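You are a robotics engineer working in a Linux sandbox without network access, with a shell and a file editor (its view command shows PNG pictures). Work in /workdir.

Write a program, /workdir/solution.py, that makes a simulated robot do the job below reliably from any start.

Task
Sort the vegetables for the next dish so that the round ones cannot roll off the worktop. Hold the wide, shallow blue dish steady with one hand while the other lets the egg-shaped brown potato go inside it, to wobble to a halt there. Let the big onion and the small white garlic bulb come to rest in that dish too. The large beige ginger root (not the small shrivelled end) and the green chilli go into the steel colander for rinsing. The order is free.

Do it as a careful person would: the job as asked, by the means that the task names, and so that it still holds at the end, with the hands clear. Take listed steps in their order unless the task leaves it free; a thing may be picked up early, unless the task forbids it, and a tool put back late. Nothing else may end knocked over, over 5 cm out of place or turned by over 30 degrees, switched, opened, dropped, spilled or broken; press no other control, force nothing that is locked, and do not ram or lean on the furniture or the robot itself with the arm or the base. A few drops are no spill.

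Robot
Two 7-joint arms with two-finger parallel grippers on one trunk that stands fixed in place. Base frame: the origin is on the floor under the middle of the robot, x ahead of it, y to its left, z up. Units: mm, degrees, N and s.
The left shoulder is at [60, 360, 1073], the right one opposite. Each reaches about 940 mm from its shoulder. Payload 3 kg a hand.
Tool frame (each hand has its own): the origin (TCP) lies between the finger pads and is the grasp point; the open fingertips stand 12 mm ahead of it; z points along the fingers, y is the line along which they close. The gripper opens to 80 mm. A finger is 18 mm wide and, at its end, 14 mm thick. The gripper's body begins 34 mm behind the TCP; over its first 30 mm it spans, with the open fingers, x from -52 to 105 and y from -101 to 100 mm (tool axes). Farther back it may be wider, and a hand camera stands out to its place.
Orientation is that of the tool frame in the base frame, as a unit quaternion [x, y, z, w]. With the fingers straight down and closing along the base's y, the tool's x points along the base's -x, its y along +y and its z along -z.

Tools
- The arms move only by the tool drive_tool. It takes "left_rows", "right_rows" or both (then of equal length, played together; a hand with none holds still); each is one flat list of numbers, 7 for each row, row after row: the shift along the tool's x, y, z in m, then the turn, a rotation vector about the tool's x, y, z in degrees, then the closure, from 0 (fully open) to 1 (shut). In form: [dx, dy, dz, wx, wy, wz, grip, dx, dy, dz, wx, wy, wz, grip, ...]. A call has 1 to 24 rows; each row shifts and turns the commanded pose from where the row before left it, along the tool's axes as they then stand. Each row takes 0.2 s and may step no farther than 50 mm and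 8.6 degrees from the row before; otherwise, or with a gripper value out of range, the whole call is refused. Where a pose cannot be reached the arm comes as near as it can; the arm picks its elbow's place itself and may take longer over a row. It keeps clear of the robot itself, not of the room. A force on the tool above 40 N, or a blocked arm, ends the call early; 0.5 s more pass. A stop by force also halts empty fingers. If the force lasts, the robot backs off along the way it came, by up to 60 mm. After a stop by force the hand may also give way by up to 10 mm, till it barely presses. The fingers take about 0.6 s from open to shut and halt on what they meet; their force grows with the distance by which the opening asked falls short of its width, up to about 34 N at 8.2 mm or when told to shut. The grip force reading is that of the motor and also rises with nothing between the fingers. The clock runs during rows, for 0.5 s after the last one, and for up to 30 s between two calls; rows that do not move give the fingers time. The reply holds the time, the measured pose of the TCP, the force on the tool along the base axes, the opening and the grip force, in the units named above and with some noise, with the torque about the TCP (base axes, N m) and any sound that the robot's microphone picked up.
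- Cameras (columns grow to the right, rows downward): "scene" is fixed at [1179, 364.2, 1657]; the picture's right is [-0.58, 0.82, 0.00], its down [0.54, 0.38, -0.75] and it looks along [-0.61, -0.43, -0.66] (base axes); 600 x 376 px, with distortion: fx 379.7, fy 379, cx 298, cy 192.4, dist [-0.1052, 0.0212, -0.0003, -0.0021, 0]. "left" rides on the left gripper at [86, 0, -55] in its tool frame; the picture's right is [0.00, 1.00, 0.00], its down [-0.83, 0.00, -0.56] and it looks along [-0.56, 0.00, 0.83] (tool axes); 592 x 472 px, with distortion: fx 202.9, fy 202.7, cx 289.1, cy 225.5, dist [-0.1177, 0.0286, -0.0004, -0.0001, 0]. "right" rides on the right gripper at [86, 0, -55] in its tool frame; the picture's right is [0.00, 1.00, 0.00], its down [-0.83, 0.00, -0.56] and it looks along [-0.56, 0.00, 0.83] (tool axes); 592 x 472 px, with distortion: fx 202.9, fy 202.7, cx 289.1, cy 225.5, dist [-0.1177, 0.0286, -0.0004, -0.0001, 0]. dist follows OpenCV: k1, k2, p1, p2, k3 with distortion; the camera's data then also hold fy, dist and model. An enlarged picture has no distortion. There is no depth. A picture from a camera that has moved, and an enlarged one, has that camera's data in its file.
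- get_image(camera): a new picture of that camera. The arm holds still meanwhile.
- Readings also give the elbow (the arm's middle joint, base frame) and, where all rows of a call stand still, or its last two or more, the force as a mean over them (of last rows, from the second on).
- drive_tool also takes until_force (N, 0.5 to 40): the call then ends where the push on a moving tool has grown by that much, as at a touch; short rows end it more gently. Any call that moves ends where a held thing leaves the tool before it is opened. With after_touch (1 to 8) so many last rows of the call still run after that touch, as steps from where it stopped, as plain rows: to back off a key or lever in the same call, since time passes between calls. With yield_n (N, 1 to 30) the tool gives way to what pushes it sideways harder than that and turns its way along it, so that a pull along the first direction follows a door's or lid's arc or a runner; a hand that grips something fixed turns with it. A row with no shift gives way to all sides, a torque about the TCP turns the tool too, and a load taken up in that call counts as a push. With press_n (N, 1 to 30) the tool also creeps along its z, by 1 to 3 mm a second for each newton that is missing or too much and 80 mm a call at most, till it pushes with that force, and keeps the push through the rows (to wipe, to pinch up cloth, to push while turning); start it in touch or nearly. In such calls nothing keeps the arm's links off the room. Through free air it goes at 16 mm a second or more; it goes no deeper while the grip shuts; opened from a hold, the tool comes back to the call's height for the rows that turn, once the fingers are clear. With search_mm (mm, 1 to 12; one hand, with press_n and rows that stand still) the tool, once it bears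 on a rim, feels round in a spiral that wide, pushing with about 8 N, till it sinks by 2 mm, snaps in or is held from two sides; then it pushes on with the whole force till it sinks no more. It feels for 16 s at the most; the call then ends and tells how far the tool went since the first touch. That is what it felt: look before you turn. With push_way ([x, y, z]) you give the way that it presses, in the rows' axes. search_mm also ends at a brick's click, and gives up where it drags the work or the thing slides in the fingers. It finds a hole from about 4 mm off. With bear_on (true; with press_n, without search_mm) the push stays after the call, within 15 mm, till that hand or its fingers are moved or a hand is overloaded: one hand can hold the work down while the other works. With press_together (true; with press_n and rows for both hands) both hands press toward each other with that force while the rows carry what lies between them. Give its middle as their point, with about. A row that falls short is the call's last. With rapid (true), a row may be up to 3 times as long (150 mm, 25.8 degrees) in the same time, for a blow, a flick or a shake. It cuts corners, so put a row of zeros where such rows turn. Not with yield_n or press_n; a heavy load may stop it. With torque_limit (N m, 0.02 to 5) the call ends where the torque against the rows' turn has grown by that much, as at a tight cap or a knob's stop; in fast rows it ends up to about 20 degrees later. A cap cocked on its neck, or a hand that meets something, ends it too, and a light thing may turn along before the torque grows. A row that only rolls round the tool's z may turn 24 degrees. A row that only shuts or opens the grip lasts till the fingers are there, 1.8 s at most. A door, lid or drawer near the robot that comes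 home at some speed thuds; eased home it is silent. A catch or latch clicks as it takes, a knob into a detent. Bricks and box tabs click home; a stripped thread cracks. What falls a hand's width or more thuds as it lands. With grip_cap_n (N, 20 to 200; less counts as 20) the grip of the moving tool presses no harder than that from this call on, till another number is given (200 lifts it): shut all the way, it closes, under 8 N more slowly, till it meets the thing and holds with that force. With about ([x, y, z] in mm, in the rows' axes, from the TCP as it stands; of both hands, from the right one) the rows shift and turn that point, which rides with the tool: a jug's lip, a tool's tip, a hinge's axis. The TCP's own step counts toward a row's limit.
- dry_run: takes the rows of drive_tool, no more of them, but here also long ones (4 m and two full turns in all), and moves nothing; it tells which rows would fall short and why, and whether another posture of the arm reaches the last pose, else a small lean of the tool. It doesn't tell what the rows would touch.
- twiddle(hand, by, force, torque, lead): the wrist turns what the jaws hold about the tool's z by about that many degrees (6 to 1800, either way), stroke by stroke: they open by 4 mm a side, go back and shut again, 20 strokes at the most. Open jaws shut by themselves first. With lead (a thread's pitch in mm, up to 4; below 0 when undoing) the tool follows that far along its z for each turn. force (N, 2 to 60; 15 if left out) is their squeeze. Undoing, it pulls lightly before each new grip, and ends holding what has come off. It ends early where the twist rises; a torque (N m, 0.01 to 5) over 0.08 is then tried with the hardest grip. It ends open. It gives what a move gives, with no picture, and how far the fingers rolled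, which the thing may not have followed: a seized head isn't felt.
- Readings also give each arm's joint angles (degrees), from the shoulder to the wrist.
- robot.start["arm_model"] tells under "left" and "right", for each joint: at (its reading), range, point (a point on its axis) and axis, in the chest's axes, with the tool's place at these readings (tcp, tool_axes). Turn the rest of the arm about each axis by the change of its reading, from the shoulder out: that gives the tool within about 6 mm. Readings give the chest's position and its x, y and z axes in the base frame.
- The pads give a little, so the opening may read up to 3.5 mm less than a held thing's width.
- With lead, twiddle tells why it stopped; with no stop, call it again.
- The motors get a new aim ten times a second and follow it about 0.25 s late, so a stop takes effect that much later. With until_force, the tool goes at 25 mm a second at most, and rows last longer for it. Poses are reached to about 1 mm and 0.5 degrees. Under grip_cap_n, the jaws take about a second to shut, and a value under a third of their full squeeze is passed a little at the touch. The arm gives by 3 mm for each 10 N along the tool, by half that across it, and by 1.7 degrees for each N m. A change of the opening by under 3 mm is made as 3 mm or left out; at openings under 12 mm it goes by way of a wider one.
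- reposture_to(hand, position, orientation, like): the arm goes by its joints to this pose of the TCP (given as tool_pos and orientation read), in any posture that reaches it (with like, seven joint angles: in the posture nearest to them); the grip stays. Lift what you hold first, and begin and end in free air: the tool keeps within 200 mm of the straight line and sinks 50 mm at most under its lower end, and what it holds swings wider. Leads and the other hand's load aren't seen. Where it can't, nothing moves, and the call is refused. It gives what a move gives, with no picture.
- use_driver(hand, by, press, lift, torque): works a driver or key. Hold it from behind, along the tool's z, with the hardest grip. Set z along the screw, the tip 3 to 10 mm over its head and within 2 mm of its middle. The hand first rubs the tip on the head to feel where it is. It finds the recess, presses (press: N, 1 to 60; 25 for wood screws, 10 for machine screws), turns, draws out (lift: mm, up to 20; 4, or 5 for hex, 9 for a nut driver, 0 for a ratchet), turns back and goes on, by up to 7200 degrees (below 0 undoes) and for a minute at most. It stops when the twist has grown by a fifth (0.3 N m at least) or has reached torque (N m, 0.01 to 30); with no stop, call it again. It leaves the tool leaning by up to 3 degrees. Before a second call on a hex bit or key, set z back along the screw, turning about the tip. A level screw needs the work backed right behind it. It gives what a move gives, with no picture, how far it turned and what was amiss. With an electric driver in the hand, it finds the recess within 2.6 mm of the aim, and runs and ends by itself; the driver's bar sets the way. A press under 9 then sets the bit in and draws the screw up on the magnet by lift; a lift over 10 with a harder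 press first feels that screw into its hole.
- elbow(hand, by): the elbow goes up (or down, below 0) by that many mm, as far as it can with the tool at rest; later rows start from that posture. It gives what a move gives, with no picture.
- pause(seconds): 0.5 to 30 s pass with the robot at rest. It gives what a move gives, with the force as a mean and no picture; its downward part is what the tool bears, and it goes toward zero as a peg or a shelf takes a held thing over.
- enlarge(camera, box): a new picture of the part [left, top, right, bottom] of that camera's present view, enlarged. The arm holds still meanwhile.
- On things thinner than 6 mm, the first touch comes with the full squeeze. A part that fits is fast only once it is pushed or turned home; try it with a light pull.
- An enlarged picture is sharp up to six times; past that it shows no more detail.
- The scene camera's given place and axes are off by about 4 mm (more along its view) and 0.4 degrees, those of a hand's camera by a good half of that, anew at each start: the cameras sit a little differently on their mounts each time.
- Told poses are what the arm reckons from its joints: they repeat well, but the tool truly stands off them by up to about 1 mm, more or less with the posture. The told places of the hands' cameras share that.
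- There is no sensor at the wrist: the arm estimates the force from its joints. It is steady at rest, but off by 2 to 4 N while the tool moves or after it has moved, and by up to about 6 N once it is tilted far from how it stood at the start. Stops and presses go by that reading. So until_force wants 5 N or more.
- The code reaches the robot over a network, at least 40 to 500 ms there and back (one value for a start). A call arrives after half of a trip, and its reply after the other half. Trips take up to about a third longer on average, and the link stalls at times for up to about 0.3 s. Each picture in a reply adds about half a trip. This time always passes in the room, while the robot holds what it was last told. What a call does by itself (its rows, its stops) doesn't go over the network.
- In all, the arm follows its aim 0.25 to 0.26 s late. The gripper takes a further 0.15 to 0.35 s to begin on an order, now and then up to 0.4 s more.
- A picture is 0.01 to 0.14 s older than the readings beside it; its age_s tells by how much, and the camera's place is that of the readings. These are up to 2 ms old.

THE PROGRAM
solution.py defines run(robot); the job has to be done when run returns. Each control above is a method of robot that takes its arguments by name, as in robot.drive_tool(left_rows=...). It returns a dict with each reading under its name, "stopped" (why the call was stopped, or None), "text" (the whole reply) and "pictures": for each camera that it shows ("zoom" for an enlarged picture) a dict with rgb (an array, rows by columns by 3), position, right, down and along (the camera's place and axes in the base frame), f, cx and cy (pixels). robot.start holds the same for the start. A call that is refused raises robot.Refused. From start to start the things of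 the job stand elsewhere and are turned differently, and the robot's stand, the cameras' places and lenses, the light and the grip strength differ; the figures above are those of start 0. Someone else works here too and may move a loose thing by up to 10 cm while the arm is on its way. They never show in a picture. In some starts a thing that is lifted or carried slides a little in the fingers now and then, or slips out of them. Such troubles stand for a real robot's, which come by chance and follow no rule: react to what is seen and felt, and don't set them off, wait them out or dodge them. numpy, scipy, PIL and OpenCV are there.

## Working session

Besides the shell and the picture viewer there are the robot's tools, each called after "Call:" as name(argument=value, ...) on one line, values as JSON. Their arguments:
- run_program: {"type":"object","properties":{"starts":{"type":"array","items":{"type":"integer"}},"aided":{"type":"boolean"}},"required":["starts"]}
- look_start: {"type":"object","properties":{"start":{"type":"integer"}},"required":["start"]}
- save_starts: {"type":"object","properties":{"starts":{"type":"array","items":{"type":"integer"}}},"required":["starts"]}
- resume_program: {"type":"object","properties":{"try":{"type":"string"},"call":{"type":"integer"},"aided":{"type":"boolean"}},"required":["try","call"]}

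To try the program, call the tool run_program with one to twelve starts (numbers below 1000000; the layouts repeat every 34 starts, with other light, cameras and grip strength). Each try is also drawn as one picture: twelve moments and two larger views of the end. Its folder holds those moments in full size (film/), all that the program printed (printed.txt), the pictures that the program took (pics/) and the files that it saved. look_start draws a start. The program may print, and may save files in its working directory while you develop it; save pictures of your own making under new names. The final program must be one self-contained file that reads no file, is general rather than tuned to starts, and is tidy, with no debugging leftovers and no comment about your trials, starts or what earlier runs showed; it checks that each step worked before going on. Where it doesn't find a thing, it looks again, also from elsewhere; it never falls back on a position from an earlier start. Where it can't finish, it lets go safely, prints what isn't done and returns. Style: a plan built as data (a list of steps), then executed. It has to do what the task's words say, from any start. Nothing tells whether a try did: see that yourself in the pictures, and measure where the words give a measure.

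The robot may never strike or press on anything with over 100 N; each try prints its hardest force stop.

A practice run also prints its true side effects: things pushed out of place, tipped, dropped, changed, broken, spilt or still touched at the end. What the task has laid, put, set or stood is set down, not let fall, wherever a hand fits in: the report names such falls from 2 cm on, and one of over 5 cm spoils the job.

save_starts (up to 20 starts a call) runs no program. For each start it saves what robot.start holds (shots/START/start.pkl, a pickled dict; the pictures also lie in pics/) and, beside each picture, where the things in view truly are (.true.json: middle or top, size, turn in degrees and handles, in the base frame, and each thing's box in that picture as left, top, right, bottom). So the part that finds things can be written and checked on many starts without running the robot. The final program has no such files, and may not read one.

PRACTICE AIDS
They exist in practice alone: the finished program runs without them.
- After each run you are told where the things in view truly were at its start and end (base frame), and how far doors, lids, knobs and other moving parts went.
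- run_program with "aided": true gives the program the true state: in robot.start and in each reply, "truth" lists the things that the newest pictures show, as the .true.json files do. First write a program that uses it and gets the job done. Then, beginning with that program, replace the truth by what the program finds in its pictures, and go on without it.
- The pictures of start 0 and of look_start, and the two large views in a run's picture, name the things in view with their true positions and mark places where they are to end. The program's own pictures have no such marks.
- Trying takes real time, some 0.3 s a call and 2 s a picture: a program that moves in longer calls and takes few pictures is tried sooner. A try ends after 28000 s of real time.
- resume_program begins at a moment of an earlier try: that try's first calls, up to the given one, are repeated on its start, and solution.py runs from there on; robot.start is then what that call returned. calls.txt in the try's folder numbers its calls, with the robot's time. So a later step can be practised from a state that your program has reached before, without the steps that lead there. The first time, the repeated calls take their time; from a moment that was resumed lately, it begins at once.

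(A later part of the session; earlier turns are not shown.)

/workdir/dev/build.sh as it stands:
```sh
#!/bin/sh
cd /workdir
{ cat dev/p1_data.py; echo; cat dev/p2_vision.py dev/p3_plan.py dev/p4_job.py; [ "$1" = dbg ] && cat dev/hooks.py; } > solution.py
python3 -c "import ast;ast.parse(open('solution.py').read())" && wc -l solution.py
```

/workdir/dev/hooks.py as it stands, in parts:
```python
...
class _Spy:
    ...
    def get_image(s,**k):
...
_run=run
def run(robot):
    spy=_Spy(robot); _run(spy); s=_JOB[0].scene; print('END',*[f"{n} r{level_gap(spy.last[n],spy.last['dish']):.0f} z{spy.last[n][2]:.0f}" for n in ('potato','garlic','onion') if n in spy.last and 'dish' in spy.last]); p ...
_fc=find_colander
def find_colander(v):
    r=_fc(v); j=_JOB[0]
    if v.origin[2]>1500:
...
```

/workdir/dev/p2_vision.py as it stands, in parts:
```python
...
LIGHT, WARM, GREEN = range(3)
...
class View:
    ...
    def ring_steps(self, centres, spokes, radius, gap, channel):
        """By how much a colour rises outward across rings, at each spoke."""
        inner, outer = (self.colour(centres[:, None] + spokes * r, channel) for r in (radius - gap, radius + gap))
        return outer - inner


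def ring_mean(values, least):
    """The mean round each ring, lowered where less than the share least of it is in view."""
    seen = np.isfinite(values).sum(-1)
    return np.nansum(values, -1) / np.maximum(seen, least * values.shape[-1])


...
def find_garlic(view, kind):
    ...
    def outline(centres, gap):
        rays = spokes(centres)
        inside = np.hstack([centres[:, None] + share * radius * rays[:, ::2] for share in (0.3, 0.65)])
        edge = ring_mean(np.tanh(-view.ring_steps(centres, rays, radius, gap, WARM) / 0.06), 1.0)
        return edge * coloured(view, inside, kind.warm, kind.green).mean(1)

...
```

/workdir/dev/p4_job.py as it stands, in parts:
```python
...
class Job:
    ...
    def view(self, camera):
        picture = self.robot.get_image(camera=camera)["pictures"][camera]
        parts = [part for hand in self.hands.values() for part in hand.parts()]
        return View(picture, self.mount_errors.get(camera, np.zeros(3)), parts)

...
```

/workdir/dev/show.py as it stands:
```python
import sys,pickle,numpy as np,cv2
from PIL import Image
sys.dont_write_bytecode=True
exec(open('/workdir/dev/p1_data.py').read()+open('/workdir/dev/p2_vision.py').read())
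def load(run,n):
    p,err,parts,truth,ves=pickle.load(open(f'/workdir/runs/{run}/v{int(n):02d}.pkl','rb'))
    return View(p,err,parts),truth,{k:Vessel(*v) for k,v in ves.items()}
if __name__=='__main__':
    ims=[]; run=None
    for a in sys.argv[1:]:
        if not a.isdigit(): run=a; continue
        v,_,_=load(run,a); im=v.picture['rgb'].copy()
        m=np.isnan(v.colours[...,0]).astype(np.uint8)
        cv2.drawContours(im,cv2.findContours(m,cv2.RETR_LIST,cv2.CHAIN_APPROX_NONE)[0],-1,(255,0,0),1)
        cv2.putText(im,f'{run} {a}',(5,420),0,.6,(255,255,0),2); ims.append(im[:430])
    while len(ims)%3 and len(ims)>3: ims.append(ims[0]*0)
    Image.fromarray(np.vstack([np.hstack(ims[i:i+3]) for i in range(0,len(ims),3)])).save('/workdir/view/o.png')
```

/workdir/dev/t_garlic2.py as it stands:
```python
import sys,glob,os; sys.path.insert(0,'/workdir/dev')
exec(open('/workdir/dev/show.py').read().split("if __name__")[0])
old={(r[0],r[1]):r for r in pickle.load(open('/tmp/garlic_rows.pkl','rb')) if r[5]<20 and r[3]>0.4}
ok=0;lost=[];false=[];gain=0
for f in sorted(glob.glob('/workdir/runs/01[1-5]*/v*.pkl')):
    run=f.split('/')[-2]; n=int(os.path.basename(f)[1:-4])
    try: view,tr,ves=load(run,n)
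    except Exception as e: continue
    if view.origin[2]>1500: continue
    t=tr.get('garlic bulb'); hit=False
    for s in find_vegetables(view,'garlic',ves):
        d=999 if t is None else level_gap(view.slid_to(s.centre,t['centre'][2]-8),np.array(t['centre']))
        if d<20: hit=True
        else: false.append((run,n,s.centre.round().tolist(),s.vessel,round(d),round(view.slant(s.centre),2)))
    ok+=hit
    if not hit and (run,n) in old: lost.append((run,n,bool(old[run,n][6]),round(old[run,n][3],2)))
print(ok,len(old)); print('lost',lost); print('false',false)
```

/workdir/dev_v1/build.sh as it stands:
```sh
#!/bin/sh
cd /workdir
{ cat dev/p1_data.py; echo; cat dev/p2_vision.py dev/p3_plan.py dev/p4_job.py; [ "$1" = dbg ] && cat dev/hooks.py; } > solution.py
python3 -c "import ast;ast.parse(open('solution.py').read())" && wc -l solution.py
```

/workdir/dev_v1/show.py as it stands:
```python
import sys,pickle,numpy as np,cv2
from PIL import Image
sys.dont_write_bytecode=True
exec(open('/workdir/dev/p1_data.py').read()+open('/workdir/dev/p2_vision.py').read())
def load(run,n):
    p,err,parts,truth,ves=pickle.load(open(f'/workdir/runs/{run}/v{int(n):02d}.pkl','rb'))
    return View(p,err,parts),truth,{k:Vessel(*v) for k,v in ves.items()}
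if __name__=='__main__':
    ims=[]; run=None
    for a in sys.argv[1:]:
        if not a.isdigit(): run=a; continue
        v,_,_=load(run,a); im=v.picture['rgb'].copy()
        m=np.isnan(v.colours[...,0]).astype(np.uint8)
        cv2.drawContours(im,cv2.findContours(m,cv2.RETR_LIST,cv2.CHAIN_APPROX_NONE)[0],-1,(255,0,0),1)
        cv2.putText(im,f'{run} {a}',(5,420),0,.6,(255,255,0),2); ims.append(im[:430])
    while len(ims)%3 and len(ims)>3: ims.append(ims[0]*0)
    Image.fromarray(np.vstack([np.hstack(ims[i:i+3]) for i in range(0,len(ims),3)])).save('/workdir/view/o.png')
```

View /workdir/view/o.png

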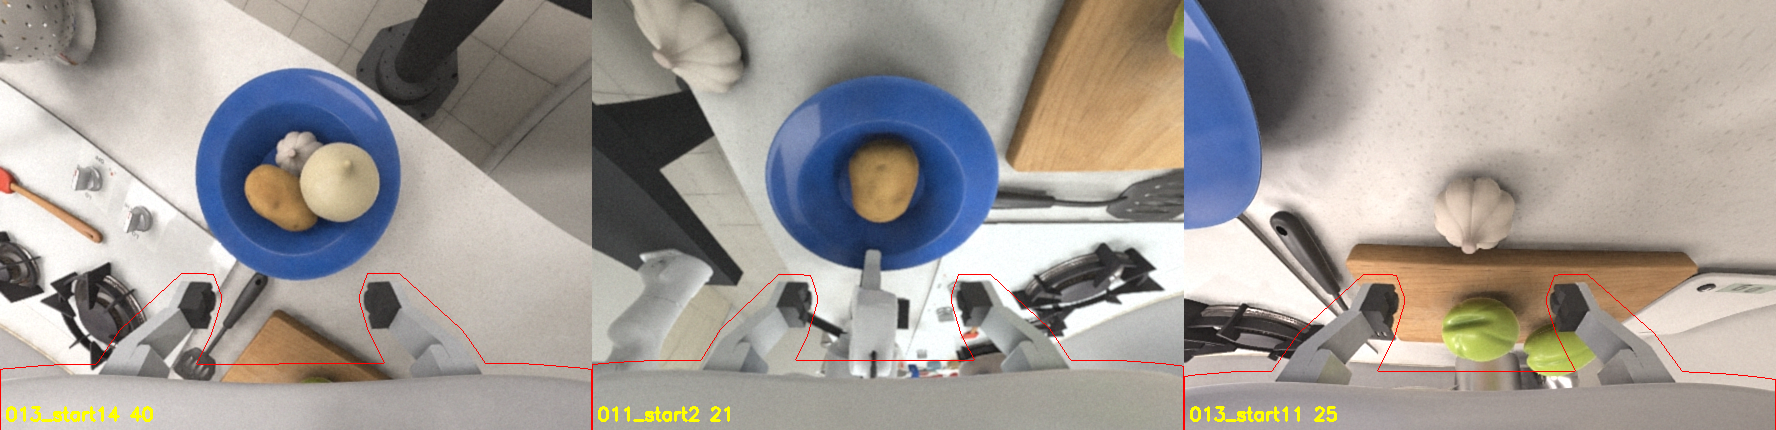

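```bash
cd /workdir && python3 - <<'EOF'
p='dev/p2_vision.py'; s=open(p).read()
old='''        edge = ring_mean(np.tanh(-view.ring_steps(centres, rays, radius, gap, WARM) / 0.06), 1.0)
'''
new='''        steps = view.ring_steps(centres, rays, radius, gap, WARM)
        edge = ring_mean(np.tanh(-steps / 0.06) * (steps < 0.15), 1.0)      # brown neighbours don't count
'''
assert old in s; s=s.replace(old,new)
open(p,'w').write(s)
EOF
python3 dev/t_garlic2.py | sed 's/np.float64//g'
```

```text
374 347
lost [('011_start2', 21, False, (0.54)), ('011_start2', 22, False, (0.54))]
false [('012_start3', 45, [613.0, -101.0, 946.0], 'dish', 20, (1.22)), ('012_start6', 47, [717.0, -94.0, 920.0], 'dish', 31, (1.15)), ('013_start11', 48, [660.0, -111.0, 945.0], 'dish', 21, (0.81))]
```

```bash
cd /workdir && dev/build.sh dbg && grep -n "truth moved" runs/014_start16/log.txt | head -5 && head -20 runs/014_start16/calls.txt | cut -c1-120
```

```text
1432 solution.py
25:   truth moved chilli [ 618. -240.  911.] [ 634. -480. 1074.] tilt 5
28:   truth moved chilli [ 634. -480. 1074.] [ 635. -481.  952.] tilt 5
36:   truth moved chilli [ 635. -481.  952.] [ 631. -475.  932.] tilt 30
47:   truth moved ginger [ 701. -242.  914.] [ 700. -249.  914.] tilt 0
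49:   truth moved ginger [ 700. -249.  914.] [ 689. -312.  914.] tilt 0
1 2.2 s drive_tool
2 4.2 s drive_tool
3 4.3 s get_image
4 5.2 s get_image
5 6.3 s get_image
6 9.7 s drive_tool
7 9.7 s get_image
8 10.3 s get_image
9 12.1 s drive_tool
10 12.2 s get_image
11 12.6 s get_image
12 14.0 s drive_tool
13 17.3 s drive_tool
14 19.5 s drive_tool
15 20.6 s drive_tool
16 22.0 s drive_tool
17 25.3 s drive_tool
18 28.8 s drive_tool
19 28.8 s get_image
20 34.4 s drive_tool
```

Call:
run_program(starts=[34,35,36,37,38,39], aided=true)

```text
start 34: the program ran to its end; ended at 278 s after 155 calls; force stops 0; side effects: none; picture: runs/016_start34/film.png
truly, at the start (base frame, mm): potato middle [732.0, 308.0, 926.0], turned -3.0 degrees; serving dish middle [640.0, -50.0, 922.0], turned -90.0 degrees; onion middle [568.0, 232.0, 939.0], turned -20.0 degrees; garlic bulb middle [633.0, 110.0, 926.0], turned -78.0 degrees; ginger root middle [710.0, -256.0, 914.0], turned 15.0 degrees; colander middle [630.0, -480.0, 962.0], turned -90.0 degrees; chilli middle [560.0, -240.0, 911.0], turned -90.0 degrees
truly, at the end (base frame, mm): potato middle [664.0, -47.0, 935.0], turned -85.0 degrees; serving dish middle [640.0, -52.0, 922.0], turned -90.0 degrees; onion middle [605.0, -13.0, 969.0], turned -68.0 degrees; garlic bulb middle [613.0, -62.0, 932.0], turned -9.0 degrees; ginger root middle [614.0, -475.0, 943.0], turned 18.0 degrees; colander middle [630.0, -480.0, 962.0], turned -90.0 degrees; chilli middle [636.0, -476.0, 932.0], turned -93.0 degrees; middle burner knob middle [827.0, -350.0, 917.0], turned to 0.0 degrees (shut 0.0, open 170.0); whole chayote middle [890.0, 170.0, 952.0], turned -150.0 degrees; left burner knob middle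 [827.0, -230.0, 917.0], turned to 0.0 degrees (shut 0.0, open 170.0); whole chayote middle [950.0, 290.0, 955.0], turned -65.0 degrees; kitchen scale tare button middle [845.0, 443.0, 919.0], slid to -0.0 (shut 0.0, open 2.0); wooden board middle [930.0, 215.0, 911.0], turned -88.0 degrees; red silicone spatula middle [943.0, -449.0, 912.0], turned -82.0 degrees; kitchen scale middle [930.0, 500.0, 909.0], turned -89.0 degrees; turner middle [940.0, -15.0, 910.0], turned 0.0 degrees
truly, parts that move: middle burner knob turns from 0 (shut) to 170 (open) degrees: 0 at the start, 0 to 0 on the way, 0 at the end; left burner knob turns from 0 (shut) to 170 (open) degrees: 0 at the start, 0 to 0 on the way, 0 at the end; kitchen scale tare button slides from 0 (shut) to 2 (open) mm: -0 at the start, -0 to -0 on the way, -0 at the end; right burner knob turns from 0 (shut) to 170 (open) degrees: 0 at the start, 0 to 0 on the way, 0 at the end; store cupboard door turns from 0 (shut) to 108 (open) degrees: 0 at the start, 0 to 0 on the way, 0 at the end
All the vegetables are sorted.
END potato r25 z935 garlic r29 z932 onion r52 z969

start 35: the program ran to its end; ended at 283 s after 152 calls; force stops 0; side effects: none; picture: runs/016_start35/film.png
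truly, at the start (base frame, mm): potato middle [650.0, 357.0, 926.0], turned -48.0 degrees; serving dish middle [690.0, -100.0, 922.0], turned -90.0 degrees; onion middle [784.0, 378.0, 939.0], turned 95.0 degrees; garlic bulb middle [688.0, 150.0, 926.0], turned 132.0 degrees; ginger root middle [780.0, -328.0, 914.0], turned -173.0 degrees; colander middle [680.0, -530.0, 962.0], turned -90.0 degrees; chilli middle [649.0, -305.0, 911.0], turned -127.0 degrees
truly, at the end (base frame, mm): potato middle [715.0, -96.0, 934.0], turned -78.0 degrees; serving dish middle [690.0, -102.0, 922.0], turned -90.0 degrees; onion middle [655.0, -63.0, 970.0], turned 33.0 degrees; garlic bulb middle [659.0, -109.0, 932.0], turned 173.0 degrees; ginger root middle [664.0, -522.0, 943.0], turned -139.0 degrees; colander middle [680.0, -530.0, 962.0], turned -90.0 degrees; chilli middle [683.0, -527.0, 934.0], turned -113.0 degrees; middle burner knob middle [877.0, -400.0, 917.0], turned to 0.0 degrees (shut 0.0, open 170.0); left burner knob middle [877.0, -280.0, 917.0], turned to 0.0 degrees (shut 0.0, open 170.0); kitchen scale tare button middle [895.0, 393.0, 919.0], slid to -0.0 (shut 0.0, open 2.0); whole chayote middle [940.0, 120.0, 952.0], turned -150.0 degrees; whole chayote middle [1000.0, 240.0, 955.0], turned -65.0 degrees; wooden board middle [980.0, 165.0, 911.0], turned -88.0 degrees; red silicone spatula middle [993.0, -499.0, 912.0], turned -82.0 degrees; kitchen scale middle [980.0, 450.0, 909.0], turned -89.0 degrees
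truly, parts that move: kitchen scale tare button slides from 0 (shut) to 2 (open) mm: -0 at the start, -0 to -0 on the way, -0 at the end; middle burner knob turns from 0 (shut) to 170 (open) degrees: 0 at the start, 0 to 0 on the way, 0 at the end; left burner knob turns from 0 (shut) to 170 (open) degrees: 0 at the start, 0 to 0 on the way, 0 at the end; store cupboard door turns from 0 (shut) to 108 (open) degrees: 0 at the start, 0 to 0 on the way, 0 at the end; right burner knob turns from 0 (shut) to 170 (open) degrees: 0 at the start, 0 to 0 on the way, 0 at the end
All the vegetables are sorted.
END potato r26 z934 garlic r32 z932 onion r52 z970

start 36: the program ran to its end; ended at 285 s after 157 calls; force stops 0; side effects: none; picture: runs/016_start36/film.png
truly, at the start (base frame, mm): potato middle [604.0, 435.0, 926.0], turned 94.0 degrees; serving dish middle [690.0, 0.0, 922.0], turned -90.0 degrees; onion middle [773.0, 306.0, 939.0], turned 27.0 degrees; garlic bulb middle [589.0, 186.0, 926.0], turned 40.0 degrees; ginger root middle [740.0, -200.0, 914.0], turned -90.0 degrees; colander middle [680.0, -430.0, 962.0], turned -90.0 degrees; chilli middle [620.0, -220.0, 911.0], turned 146.0 degrees
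truly, at the end (base frame, mm): potato middle [716.0, -1.0, 947.0], turned 53.0 degrees; serving dish middle [689.0, -2.0, 922.0], turned -90.0 degrees; onion middle [661.0, 40.0, 965.0], turned -102.0 degrees; garlic bulb middle [663.0, -17.0, 934.0], turned 34.0 degrees; ginger root middle [693.0, -418.0, 943.0], turned -92.0 degrees; colander middle [680.0, -430.0, 962.0], turned -90.0 degrees; chilli middle [678.0, -436.0, 932.0], turned 131.0 degrees; middle burner knob middle [877.0, -300.0, 917.0], turned to 0.0 degrees (shut 0.0, open 170.0); whole chayote middle [940.0, 220.0, 952.0], turned -150.0 degrees; left burner knob middle [877.0, -180.0, 917.0], turned to 0.0 degrees (shut 0.0, open 170.0); wooden board middle [980.0, 265.0, 911.0], turned -88.0 degrees; whole chayote middle [1000.0, 340.0, 955.0], turned -65.0 degrees; kitchen scale tare button middle [895.0, 493.0, 919.0], slid to -0.0 (shut 0.0, open 2.0); red silicone spatula middle [993.0, -399.0, 912.0], turned -82.0 degrees; turner middle [990.0, 35.0, 910.0], turned 0.0 degrees
truly, parts that move: middle burner knob turns from 0 (shut) to 170 (open) degrees: 0 at the start, 0 to 0 on the way, 0 at the end; left burner knob turns from 0 (shut) to 170 (open) degrees: 0 at the start, 0 to 0 on the way, 0 at the end; kitchen scale tare button slides from 0 (shut) to 2 (open) mm: -0 at the start, -0 to -0 on the way, -0 at the end; store cupboard door turns from 0 (shut) to 108 (open) degrees: 0 at the start, 0 to 0 on the way, 0 at the end; right burner knob turns from 0 (shut) to 170 (open) degrees: 0 at the start, 0 to 0 on the way, 0 at the end
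All the vegetables are sorted.
END potato r27 z947 garlic r30 z934 onion r50 z965

start 37: the program ran to its end; ended at 273 s after 155 calls; force stops 0; side effects: none; picture: runs/016_start37/film.png
truly, at the start (base frame, mm): potato middle [606.0, 363.0, 926.0], turned 150.0 degrees; serving dish middle [640.0, -50.0, 922.0], turned -90.0 degrees; onion middle [741.0, 265.0, 939.0], turned 176.0 degrees; garlic bulb middle [753.0, 132.0, 926.0], turned 81.0 degrees; ginger root middle [717.0, -231.0, 914.0], turned 149.0 degrees; colander middle [630.0, -480.0, 962.0], turned -90.0 degrees; chilli middle [619.0, -244.0, 911.0], turned -87.0 degrees
truly, at the end (base frame, mm): potato middle [669.0, -52.0, 934.0], turned 92.0 degrees; serving dish middle [640.0, -52.0, 922.0], turned -90.0 degrees; onion middle [618.0, -10.0, 967.0], turned 124.0 degrees; garlic bulb middle [609.0, -55.0, 934.0], turned 97.0 degrees; ginger root middle [634.0, -500.0, 944.0], turned 60.0 degrees; colander middle [630.0, -480.0, 962.0], turned -90.0 degrees; chilli middle [633.0, -482.0, 932.0], turned 42.0 degrees; middle burner knob middle [827.0, -350.0, 917.0], turned to 0.0 degrees (shut 0.0, open 170.0); whole chayote middle [890.0, 170.0, 952.0], turned -150.0 degrees; left burner knob middle [827.0, -230.0, 917.0], turned to 0.0 degrees (shut 0.0, open 170.0); whole chayote middle [950.0, 290.0, 955.0], turned -65.0 degrees; kitchen scale tare button middle [845.0, 443.0, 919.0], slid to -0.0 (shut 0.0, open 2.0); wooden board middle [930.0, 215.0, 911.0], turned -88.0 degrees; red silicone spatula middle [943.0, -449.0, 912.0], turned -82.0 degrees; kitchen scale middle [930.0, 500.0, 909.0], turned -89.0 degrees; turner middle [940.0, -15.0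, 910.0], turned 0.0 degrees
truly, parts that move: middle burner knob turns from 0 (shut) to 170 (open) degrees: 0 at the start, 0 to 0 on the way, 0 at the end; left burner knob turns from 0 (shut) to 170 (open) degrees: 0 at the start, 0 to 0 on the way, 0 at the end; kitchen scale tare button slides from 0 (shut) to 2 (open) mm: -0 at the start, -0 to -0 on the way, -0 at the end; right burner knob turns from 0 (shut) to 170 (open) degrees: 0 at the start, 0 to 0 on the way, 0 at the end; store cupboard door turns from 0 (shut) to 108 (open) degrees: 0 at the start, 0 to 0 on the way, 0 at the end
All the vegetables are sorted.
END potato r29 z934 garlic r31 z934 onion r47 z967

start 38: the program ran to its end; ended at 287 s after 153 calls; force stops 0; side effects: none; picture: runs/016_start38/film.png
truly, at the start (base frame, mm): potato middle [678.0, 113.0, 926.0], turned -73.0 degrees; serving dish middle [691.0, -86.0, 922.0], turned -178.0 degrees; onion middle [704.0, 344.0, 939.0], turned -30.0 degrees; garlic bulb middle [823.0, 186.0, 926.0], turned 0.0 degrees; ginger root middle [818.0, -310.0, 914.0], turned -58.0 degrees; colander middle [697.0, -596.0, 962.0], turned 94.0 degrees; chilli middle [665.0, -266.0, 911.0], turned 1.0 degrees
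truly, at the end (base frame, mm): potato middle [712.0, -81.0, 936.0], turned -87.0 degrees; serving dish middle [690.0, -87.0, 922.0], turned -178.0 degrees; onion middle [650.0, -51.0, 965.0], turned -140.0 degrees; garlic bulb middle [665.0, -100.0, 932.0], turned -2.0 degrees; ginger root middle [700.0, -579.0, 940.0], turned -26.0 degrees; colander middle [695.0, -594.0, 962.0], turned 94.0 degrees; chilli middle [678.0, -607.0, 932.0], turned -55.0 degrees; middle burner knob middle [927.0, -400.0, 917.0], turned to 0.0 degrees (shut 0.0, open 170.0); left burner knob middle [927.0, -280.0, 917.0], turned to 0.0 degrees (shut 0.0, open 170.0); kitchen scale tare button middle [945.0, 393.0, 919.0], slid to -0.0 (shut 0.0, open 2.0); whole chayote middle [990.0, 120.0, 952.0], turned -150.0 degrees; whole chayote middle [1050.0, 240.0, 955.0], turned -65.0 degrees; wooden board middle [1030.0, 165.0, 911.0], turned -88.0 degrees
truly, parts that move: middle burner knob turns from 0 (shut) to 170 (open) degrees: 0 at the start, 0 to 0 on the way, 0 at the end; left burner knob turns from 0 (shut) to 170 (open) degrees: 0 at the start, 0 to 0 on the way, 0 at the end; kitchen scale tare button slides from 0 (shut) to 2 (open) mm: -0 at the start, -0 to -0 on the way, -0 at the end; store cupboard door turns from 0 (shut) to 108 (open) degrees: 0 at the start, 0 to 0 on the way, 0 at the end; right burner knob turns from 0 (shut) to 170 (open) degrees: 0 at the start, 0 to 0 on the way, 0 at the end
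All the vegetables are sorted.
END potato r23 z936 garlic r28 z932 onion r54 z965

start 39: the program ran to its end; ended at 262 s after 150 calls; force stops 0; side effects: none; picture: runs/016_start39/film.png
truly, at the start (base frame, mm): potato middle [650.0, 251.0, 926.0], turned 6.0 degrees; serving dish middle [632.0, -45.0, 922.0], turned 1.0 degrees; onion middle [693.0, 393.0, 939.0], turned -21.0 degrees; garlic bulb middle [792.0, 310.0, 926.0], turned -97.0 degrees; ginger root middle [716.0, -222.0, 914.0], turned 178.0 degrees; colander middle [680.0, -480.0, 962.0], turned -90.0 degrees; chilli middle [581.0, -239.0, 911.0], turned -81.0 degrees
truly, at the end (base frame, mm): potato middle [658.0, -50.0, 932.0], turned -94.0 degrees; serving dish middle [631.0, -46.0, 922.0], turned 1.0 degrees; onion middle [608.0, -9.0, 963.0], turned -62.0 degrees; garlic bulb middle [601.0, -61.0, 935.0], turned -130.0 degrees; ginger root middle [677.0, -488.0, 946.0], turned 110.0 degrees; colander middle [680.0, -481.0, 962.0], turned -90.0 degrees; chilli middle [689.0, -477.0, 932.0], turned -84.0 degrees; middle burner knob middle [877.0, -350.0, 917.0], turned to 0.0 degrees (shut 0.0, open 170.0); whole chayote middle [940.0, 170.0, 952.0], turned -150.0 degrees; left burner knob middle [877.0, -230.0, 917.0], turned to 0.0 degrees (shut 0.0, open 170.0); kitchen scale tare button middle [895.0, 443.0, 919.0], slid to -0.0 (shut 0.0, open 2.0); whole chayote middle [1000.0, 290.0, 955.0], turned -65.0 degrees; wooden board middle [980.0, 215.0, 911.0], turned -88.0 degrees; red silicone spatula middle [993.0, -449.0, 912.0], turned -82.0 degrees
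truly, parts that move: middle burner knob turns from 0 (shut) to 170 (open) degrees: 0 at the start, 0 to 0 on the way, 0 at the end; left burner knob turns from 0 (shut) to 170 (open) degrees: 0 at the start, 0 to 0 on the way, 0 at the end; kitchen scale tare button slides from 0 (shut) to 2 (open) mm: -0 at the start, -0 to -0 on the way, -0 at the end; store cupboard door turns from 0 (shut) to 108 (open) degrees: 0 at the start, 0 to 0 on the way, 0 at the end; right burner knob turns from 0 (shut) to 170 (open) degrees: 0 at the start, 0 to 0 on the way, 0 at the end
All the vegetables are sorted.
END potato r27 z932 garlic r34 z935 onion r44 z963
```

View /workdir/runs/016_start36/film.png

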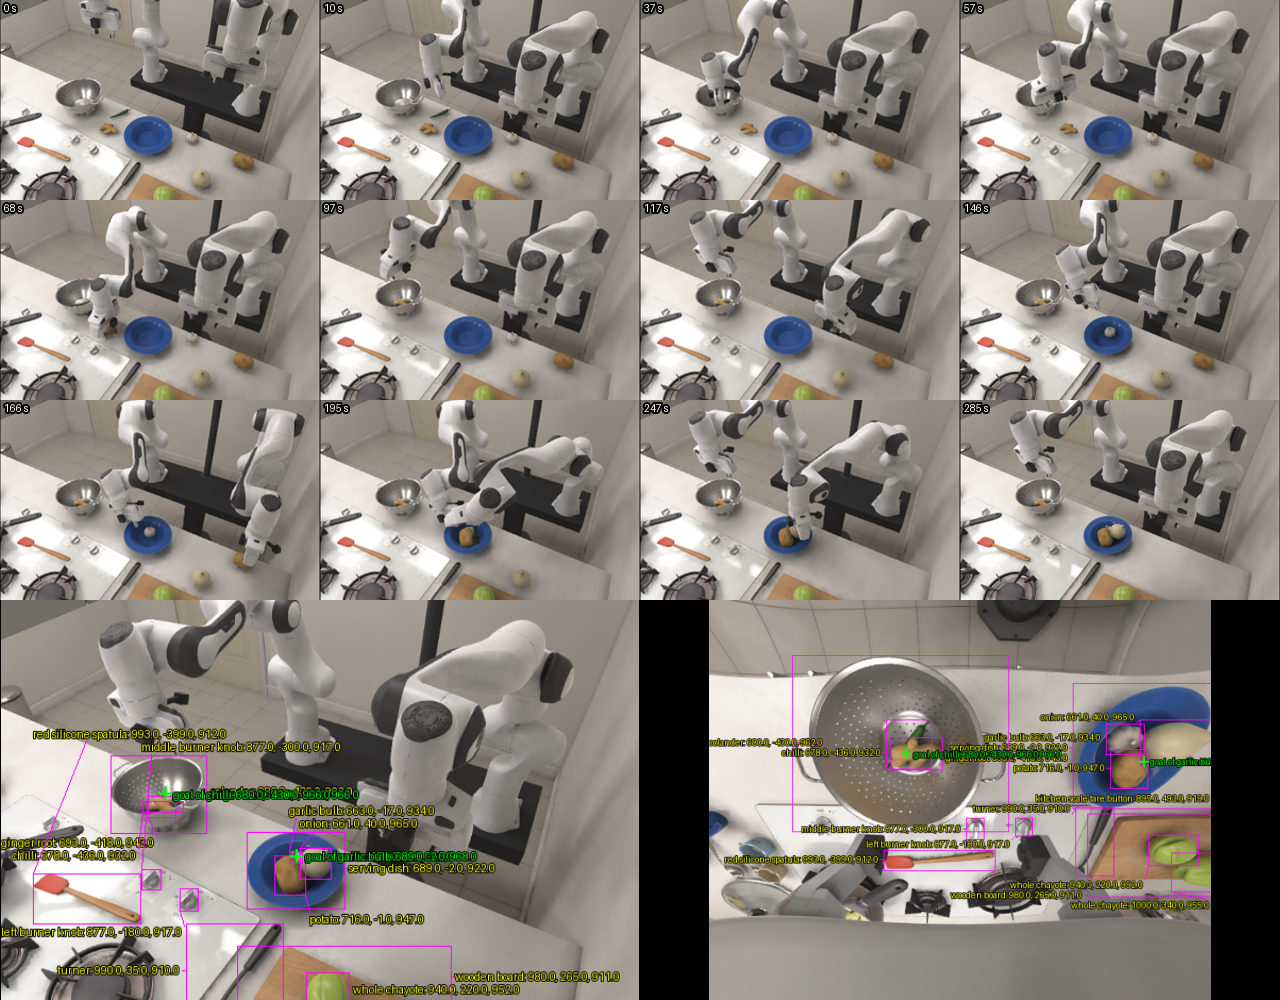

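```bash
cd /workdir && sed -n 38,56p runs/014_start16/log.txt | cut -c1-150 | sed 's/ j\[.*el[-0-9]*//'; for s in 34 35 36 37 38 39; do echo "-- $s"; grep -hE "Setback|OFF|STOP" runs/016_start$s/log.txt | cut -c1-200; done
```

```text
LOOK v12 right chilli@col~[-1.6 -2.8] colander~[-0.8 -0.8] dish~[ 1.  -0.2]
== Step(vegetable='ginger', vessel='colander', seat=None, steadied=False)
choose_grasp right ['ginger'] [ 698.6 -239.5  920.   110.     0.     0. ] open 80 cost 19.8 w 63.28226749288197 (0.1s)
choose_grasp right ['ginger'] [ 698.6 -239.5  920.   110.     0.     0. ] open 80 cost 19.8 w 63.28226749288197 (0.1s)
  #32 t52.5 r n17  -> [ 698.3 -237.7 1065.3  110.1   -0.1    0.1] w80.0 g0.0 F[0.5, -2.2, -0.1] 
LOOK v13 right ginger~[0.9 2.7]
  SCENE v14 (array([-0.2, -0.2]), '')
choose_grasp right ['ginger'] [ 701.  -239.6  920.   110.     0.     0. ] open 80 cost 18.7 w 65.24802054364488 (0.1s)
  #35 t55.0 r n5  -> [ 700.6 -240.1  985.1  110.    -0.1    0.2] w80.0 g0.0 F[-0.7, -0.5, 0.7] 
   truth moved ginger [ 701. -242.  914.] [ 700. -249.  914.] tilt 0
LOOK v15 right ginger~[1.7 6. ]
   truth moved ginger [ 700. -249.  914.] [ 689. -312.  914.] tilt 0
  SCENE v16 (array([0. , 0.2]), '')
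choose_grasp right ['ginger'] [ 700.9 -243.2  920.   105.     0.     0. ] open 80 cost 18.3 w 64.76968690646005 (0.1s)
  #38 t56.9 r n3  -> [ 701.  -243.1  985.4  105.    -0.    -0.2] w80.0 g0.0 F[0.1, 0.3, 0.9] 
  #39 t60.2 r n8 {'until_force': 7.0} -> [ 701.2 -243.3  920.5  105.    -0.    -0.2] w80.0 g0.0 F[-0.1, -1.5, 1.7]
  #40 t62.0 r n1 {'grip_cap_n': 30} -> [ 701.2 -243.3  920.5  105.    -0.    -0.2] w0.0 g25.5 F[-0.1, -1.5, 1.6]
  #41 t63.1 r n3  -> [ 701.2 -243.3  920.6  105.    -0.    -0.2] w0.0 g25.1 F[-0.2, -1.4, 1.7] 
Setback: the fingers didn't close on the ginger as they should
-- 34
-- 35
-- 36
-- 37
-- 38
-- 39
```

```bash
cd /workdir && sed -n 57,64p runs/014_start16/log.txt | cut -c1-150 | sed 's/ j\[.*el[-0-9]*//'; python3 - <<'EOF'
p='dev/hooks.py'; s=open(p).read()
old="    spy=_Spy(robot); _run(spy)"
new="""    spy=_Spy(robot)
    if not {'left','right'}<=set(spy.start.get('pictures',{})):
        spy.start=dict(spy.start); spy.start['pictures']={c:robot.get_image(camera=c)['pictures'][c] for c in ('left','right')}
    _run(spy)"""
assert old in s
open(p,'w').write(s.replace(old,new))
EOF
dev/build.sh dbg
```

```text
  #42 t64.3 r n1  -> [ 701.2 -243.3  920.6  105.    -0.    -0.2] w13.0 g0.1 F[-0.2, -1.5, 1.7] 
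  #43 t66.4 r n8  -> [ 700.2 -243.2 1064.7  105.    -0.1   -0.2] w13.0 g0.0 F[-0.5, -1.3, -1.2] 
  #44 t68.0 r n1  -> [ 700.3 -243.2 1064.5  105.    -0.1   -0.2] w79.8 g0.1 F[-0.6, -1.3, -1.2] 
  #45 t72.0 r n17  -> [ 690.2 -349.5 1180.2    0.2    7.8   -0. ] w79.8 g0.1 F[0.1, -1.1, 0.3] 
   truth moved ginger [ 689. -312.  914.] [ 685. -339.  914.] tilt 0
LOOK v17 left dish~[-1.2  2.5] garlic~[-0.2  0.2] onion~[-0.1 -0.8] potato~[ 1.1 -1.6]
LOOK v18 right chilli@col~[-1.2 -3.6] colander~[-1.   0.5] dish~[0.  1.5] ginger~[ 4.3 12.1]
  SCENE v19 (array([0., 0.]), '')
1435 solution.py
```

Call:
resume_program(try="014_start16", call=45, aided=true)

```text
start 16: the program ran to its end; ended at 307 s after 140 calls; force stops 0; side effects: none; picture: runs/017_start16/film.png
truly, at the start (base frame, mm): potato middle [558.0, 331.0, 926.0], turned -89.0 degrees; serving dish middle [640.0, -50.0, 922.0], turned -90.0 degrees; onion middle [664.0, 385.0, 939.0], turned -145.0 degrees; garlic bulb middle [661.0, 239.0, 926.0], turned 93.0 degrees; ginger root middle [701.0, -242.0, 914.0], turned 103.0 degrees; colander middle [630.0, -480.0, 962.0], turned -90.0 degrees; chilli middle [618.0, -240.0, 911.0], turned -103.0 degrees; left burner knob middle [827.0, -230.0, 917.0], turned to 0.0 degrees (shut 0.0, open 170.0); middle burner knob middle [827.0, -350.0, 917.0], turned to 0.0 degrees (shut 0.0, open 170.0)
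truly, at the end (base frame, mm): potato middle [663.0, -49.0, 934.0], turned -74.0 degrees; serving dish middle [639.0, -52.0, 922.0], turned -90.0 degrees; onion middle [604.0, -16.0, 970.0], turned -113.0 degrees; garlic bulb middle [611.0, -61.0, 933.0], turned 68.0 degrees; ginger root middle [617.0, -531.0, 943.0], turned 122.0 degrees; colander middle [611.0, -520.0, 962.0], turned -89.0 degrees; chilli middle [611.0, -511.0, 933.0], turned -157.0 degrees; middle burner knob middle [827.0, -350.0, 917.0], turned to 0.0 degrees (shut 0.0, open 170.0); whole chayote middle [890.0, 170.0, 952.0], turned -150.0 degrees; left burner knob middle [827.0, -230.0, 917.0], turned to 0.0 degrees (shut 0.0, open 170.0); whole chayote middle [950.0, 290.0, 955.0], turned -65.0 degrees; kitchen scale tare button middle [845.0, 443.0, 919.0], slid to -0.0 (shut 0.0, open 2.0); wooden board middle [930.0, 215.0, 911.0], turned -88.0 degrees; red silicone spatula middle [943.0, -449.0, 912.0], turned -82.0 degrees; kitchen scale middle [930.0, 500.0, 909.0], turned -89.0 degrees; turner middle [940.0, -15.0, 910.0], turned 0.0 degrees
truly, parts that move: left burner knob turns from 0 (shut) to 170 (open) degrees: 0 at the start, 0 to 0 on the way, 0 at the end; middle burner knob turns from 0 (shut) to 170 (open) degrees: 0 at the start, 0 to 0 on the way, 0 at the end; kitchen scale tare button slides from 0 (shut) to 2 (open) mm: -0 at the start, -0 to -0 on the way, -0 at the end; store cupboard door turns from 0 (shut) to 108 (open) degrees: 0 at the start, 0 to 0 on the way, 0 at the end; right burner knob turns from 0 (shut) to 170 (open) degrees: 0 at the start, 0 to 0 on the way, 0 at the end
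All the vegetables are sorted.
END potato r24 z934 garlic r29 z933 onion r50 z970
```

```bash
cd /workdir && awk '/== Step\(vegetable=.garlic/{exit} 1' runs/017_start16/log.txt | sed 's/ j\[.*el[-0-9]*//' | cut -c1-170
```

```text
LOOK v01 left dish~[-1.   2.5] garlic~[0.2 0.8] onion~[-0.1 -0.7] potato~[ 1.2 -1.6]
LOOK v02 right chilli@col~[-1.2 -3.6] colander~[-0.8  0.2] dish~[0.  1.2] ginger~[ 4.4 12. ]
  SCENE v03 (array([ 1. , -3.8]), 'raw')
== Step(vegetable='chilli', vessel='colander', seat=None, steadied=False)
== Step(vegetable='ginger', vessel='colander', seat=None, steadied=False)
  #4 t77.2 r n8  -> [ 673.7 -455.  1163.1   30.2   20.    -0.1] w79.8 g0.2 F[0.2, -0.3, 0.3] 
LOOK v04 right chilli@col~[-1.7 -3. ] colander~[-0.8 -0.5] dish~[ 1.5 -0.2]
choose_rim_hold right ['colander'] [ 555.3 -568.6 1020.   -40.     0.    -5. ] open 44 cost 0.0 w None  (0.0s)
  #6 t82.0 r n15  -> [ 555.3 -567.8 1064.9  -40.    -0.3   -4.8] w79.8 g0.0 F[-0.4, -0.4, 0.8] 
  #7 t83.2 r n1  -> [ 555.2 -567.6 1064.8  -40.    -0.3   -4.8] w43.8 g0.0 F[-0.3, -0.8, 0.9] 
  #8 t85.7 r n6 {'until_force': 7.0} -> [ 555.9 -568.3 1020.5  -40.     0.2   -5. ] w43.8 g0.1 F[-0.5, 0.0, 1.7] 
  #9 t88.6 r n1 {'grip_cap_n': 20.0} -> [ 555.8 -568.8 1020.6  -40.2    0.2   -5.5] w11.2 g19.5 F[0.4, -0.8, 0.6] 
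  #10 t89.8 r n3  -> [ 555.7 -568.9 1020.5  -40.2    0.2   -5.5] w11.2 g19.2 F[0.3, -0.6, 0.8] 
  #11 t92.2 r n8 {'until_force': 7.0} -> [ 539.5 -608.3 1020.5  -39.9    0.2   -5.7] w11.2 g18.9 F[-0.2, 0.8, 2.1] 
  #12 t93.4 r n1  -> [ 540.2 -608.  1019.8  -39.9    0.    -5.1] w24.1 g0.1 F[0.2, -0.7, -0.2] 
  #13 t94.7 r n4  -> [ 540.2 -608.  1019.9  -39.9    0.    -5.1] w24.1 g0.0 F[0.1, -0.6, -0.2] 
  #14 t96.1 r n4  -> [ 540.3 -608.1 1065.4  -39.9    0.    -5.1] w24.1 g0.0 F[0.2, -0.9, 0.3] 
  #15 t97.7 r n1  -> [ 540.2 -608.1 1065.3  -39.9    0.    -5.1] w80.0 g0.1 F[0.3, -0.8, 0.3] 
  #16 t100.0 r n8  -> [ 654.9 -525.2 1162.6  -60.    20.2    0.1] w80.0 g0.2 F[1.2, -0.6, 0.1] 
   truth moved chilli [ 631. -475.  932.] [ 613. -514.  932.] tilt 30
   truth moved colander [ 630. -480.  962.] [ 611. -520.  962.] tilt 0
LOOK v05 right chilli@col~[-0.6 -1.9] colander~[ 1.5 -0.5] ginger~[1.6 4.8]
choose_grasp right ['ginger'] [ 685.7 -333.1  919.9  -85.   -10.     0. ] open 80 cost 32.5 w 64.24571890839842  (0.2s)
choose_grasp right ['ginger'] [ 685.7 -333.1  919.9  -85.   -10.     0. ] open 80 cost 32.5 w 64.24571890839842  (0.2s)
  #18 t104.2 r n10  -> [ 687.1 -333.2 1065.8  -85.2  -10.1   -0.1] w80.0 g0.0 F[-0.6, -0.9, 0.4] 
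LOOK v06 right ginger~[0.5 6.1]
  SCENE v07 (array([-2., -1.]), '')
choose_grasp right ['ginger'] [ 685.3 -331.7  919.9  -85.   -10.     0. ] open 80 cost 33.2 w 64.98044637824718  (0.2s)
  #21 t106.7 r n4  -> [ 684.6 -332.2  985.4  -85.1  -10.1   -0.1] w80.0 g0.1 F[-0.2, -0.8, 0.7] 
LOOK v08 right ginger~[0.2 7.7]
  SCENE v09 (array([-1.8, -1. ]), '')
choose_grasp right ['ginger'] [ 685.1 -330.1  919.9  -80.   -10.     0. ] open 80 cost 31.9 w 63.67799559874864  (0.2s)
  #24 t108.8 r n3  -> [ 685.1 -329.5  985.6  -79.9   -9.6    0. ] w80.0 g0.1 F[-0.9, -1.7, 0.5] 
  #25 t112.2 r n8 {'until_force': 7.0} -> [ 685.6 -330.   919.6  -80.   -10.1    0.1] w80.0 g0.0 F[-0.6, -1.7, 1.5] 
  #26 t113.9 r n1 {'grip_cap_n': 30} -> [ 685.7 -330.   919.7  -80.    -9.9   -0.1] w65.0 g33.0 F[-0.5, -1.8, 1.5] 
  #27 t115.0 r n3  -> [ 685.7 -330.   919.7  -80.   -10.    -0. ] w65.0 g33.2 F[-0.6, -1.8, 1.6] 
  #28 t116.4 r n4  -> [ 685.5 -330.1  940.   -80.   -10.    -0. ] w65.0 g33.4 F[-0.8, -1.1, -0.7] 
  #29 t119.8 r n14  -> [ 685.7 -330.  1080.   -80.   -10.    -0. ] w65.0 g33.0 F[-1.3, -0.8, -0.3] 
choose_release right ['ginger'] [ 612.5 -520.2  959.5  -60.     0.     0. ] open 78 cost 0.0 w None  (0.1s)
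  #30 t122.9 r n12  -> [ 611.8 -519.8 1081.   -60.4   -0.1    0.1] w65.0 g33.1 F[-0.1, 0.7, -0.7] 
   truth moved ginger [ 685. -339.  914.] [ 615. -526. 1074.] tilt 10
has_moved colander {'if_unseen': True} False views 10 10
  #32 t128.6 r n13 {'until_force': 7.0} -> [ 612.8 -520.5  959.7  -59.8   -0.1    0.2] w65.0 g33.1 F[-1.2, -0.1, 1.5] 
   truth moved ginger [ 615. -526. 1074.] [ 616. -527.  953.] tilt 10
has_moved colander {} False views 11 12
  #35 t130.1 r n1  -> [ 612.9 -520.5  960.   -59.8   -0.1    0.2] w78.0 g0.0 F[-1.1, -0.2, 2.1] 
  #36 t131.4 r n4  -> [ 612.9 -520.5  960.   -59.8   -0.1    0.2] w78.0 g0.1 F[-1.0, -0.2, 2.2] 
  #37 t133.6 r n8  -> [ 612.9 -520.7  990.   -59.9   -0.1    0.2] w78.0 g0.0 F[0.0, -0.2, -0.7] 
  #38 t135.3 r n6  -> [ 612.8 -520.8 1064.9  -59.8   -0.1    0.2] w78.0 g0.1 F[0.8, -0.4, -0.2] 
  #39 t136.1 r n1  -> [ 612.9 -520.9 1064.7  -59.8   -0.1    0.2] w78.0 g0.1 F[0.5, -0.4, 0.0] 
  #40 t137.8 r n5  -> [ 638.1 -564.4 1162.7  -59.6   19.8   -0.2] w78.0 g0.1 F[0.8, -1.3, -1.1] 
   truth moved ginger [ 616. -527.  953.] [ 617. -531.  943.] tilt 24
LOOK v13 right chilli@col~[ 0.2 -4.2] colander~[0.2 0.2] ginger@col~[ 51.7 -56.2]
LOOK v14 right chilli@col~[ 0.2 -4.2] colander~[0.2 0.2] ginger@col~[0.3 5.4]
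LOOK v15 right chilli@col~[ 0.2 -4.2] colander~[0.2 0.2] ginger@col~[0.2 5.5]
```

View /workdir/runs/017_start16/film.png

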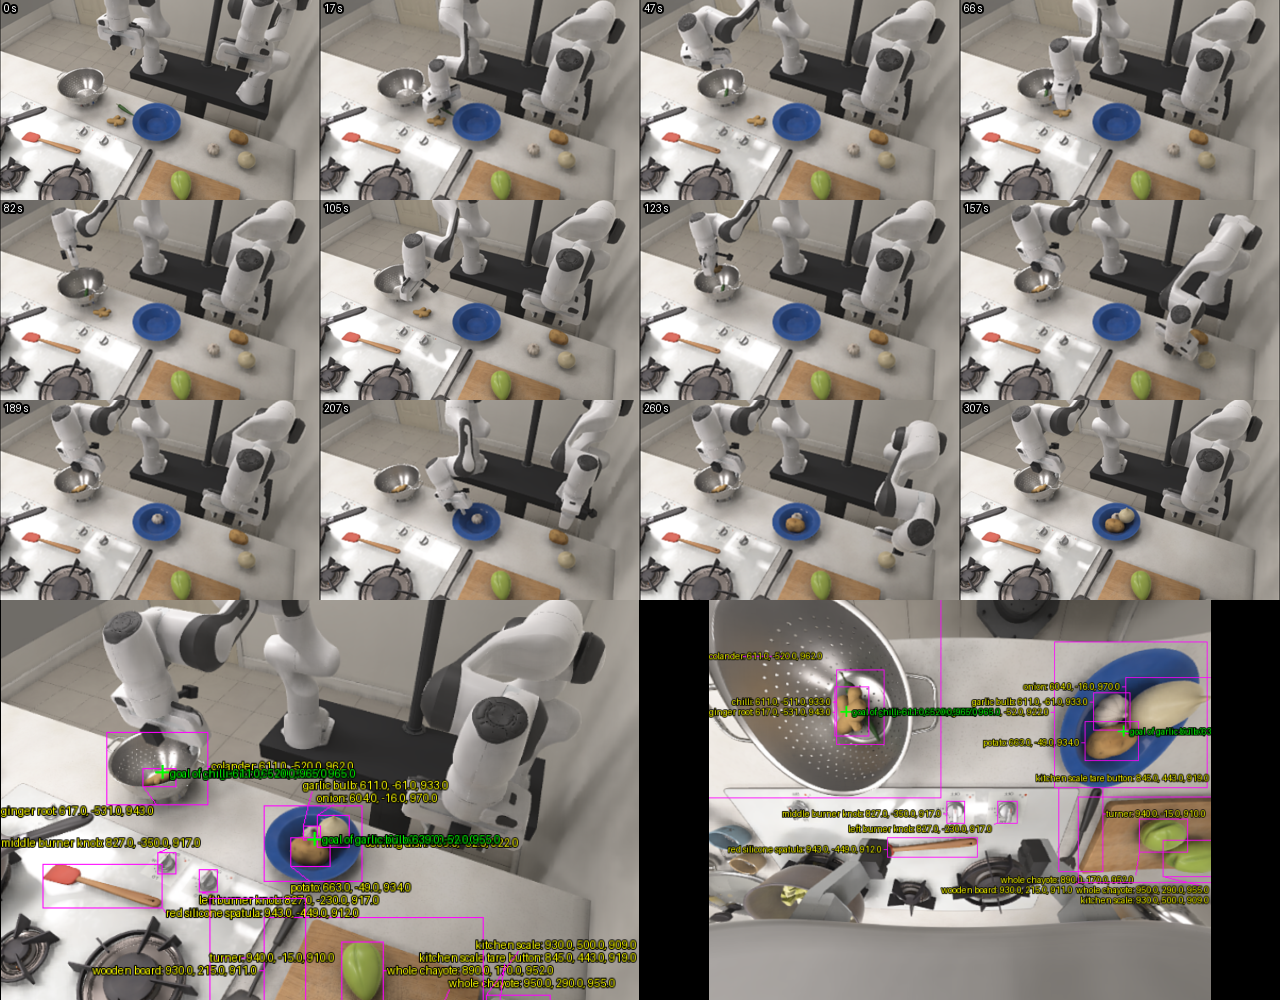

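```bash
cd /workdir && python3 dev/t_dbg.py 017_start16 ginger 13 14
```

```text
13 origin [ 606.9 -511.5 1241.5] truth [ 617. -531.  943.] slant 0.07345218143002424
   core 21.8 inview True len 100 plump 0.87 [ 617.8 -526.2  913. ]
   found [(array([ 668.9, -587.5, 1030.4]), 'colander'), (array([ 617.3, -525.6,  927.6]), 'colander')]
14 origin [ 606.9 -511.5 1241.6] truth [ 617. -531.  943.] slant 0.07342902197373868
   core 21.8 inview True len 101 plump 0.87 [ 617.8 -526.2  913. ]
   found [(array([ 617.3, -525.6,  927.6]), 'colander'), (array([ 668.2, -589.8, 1031.5]), 'colander')]
```

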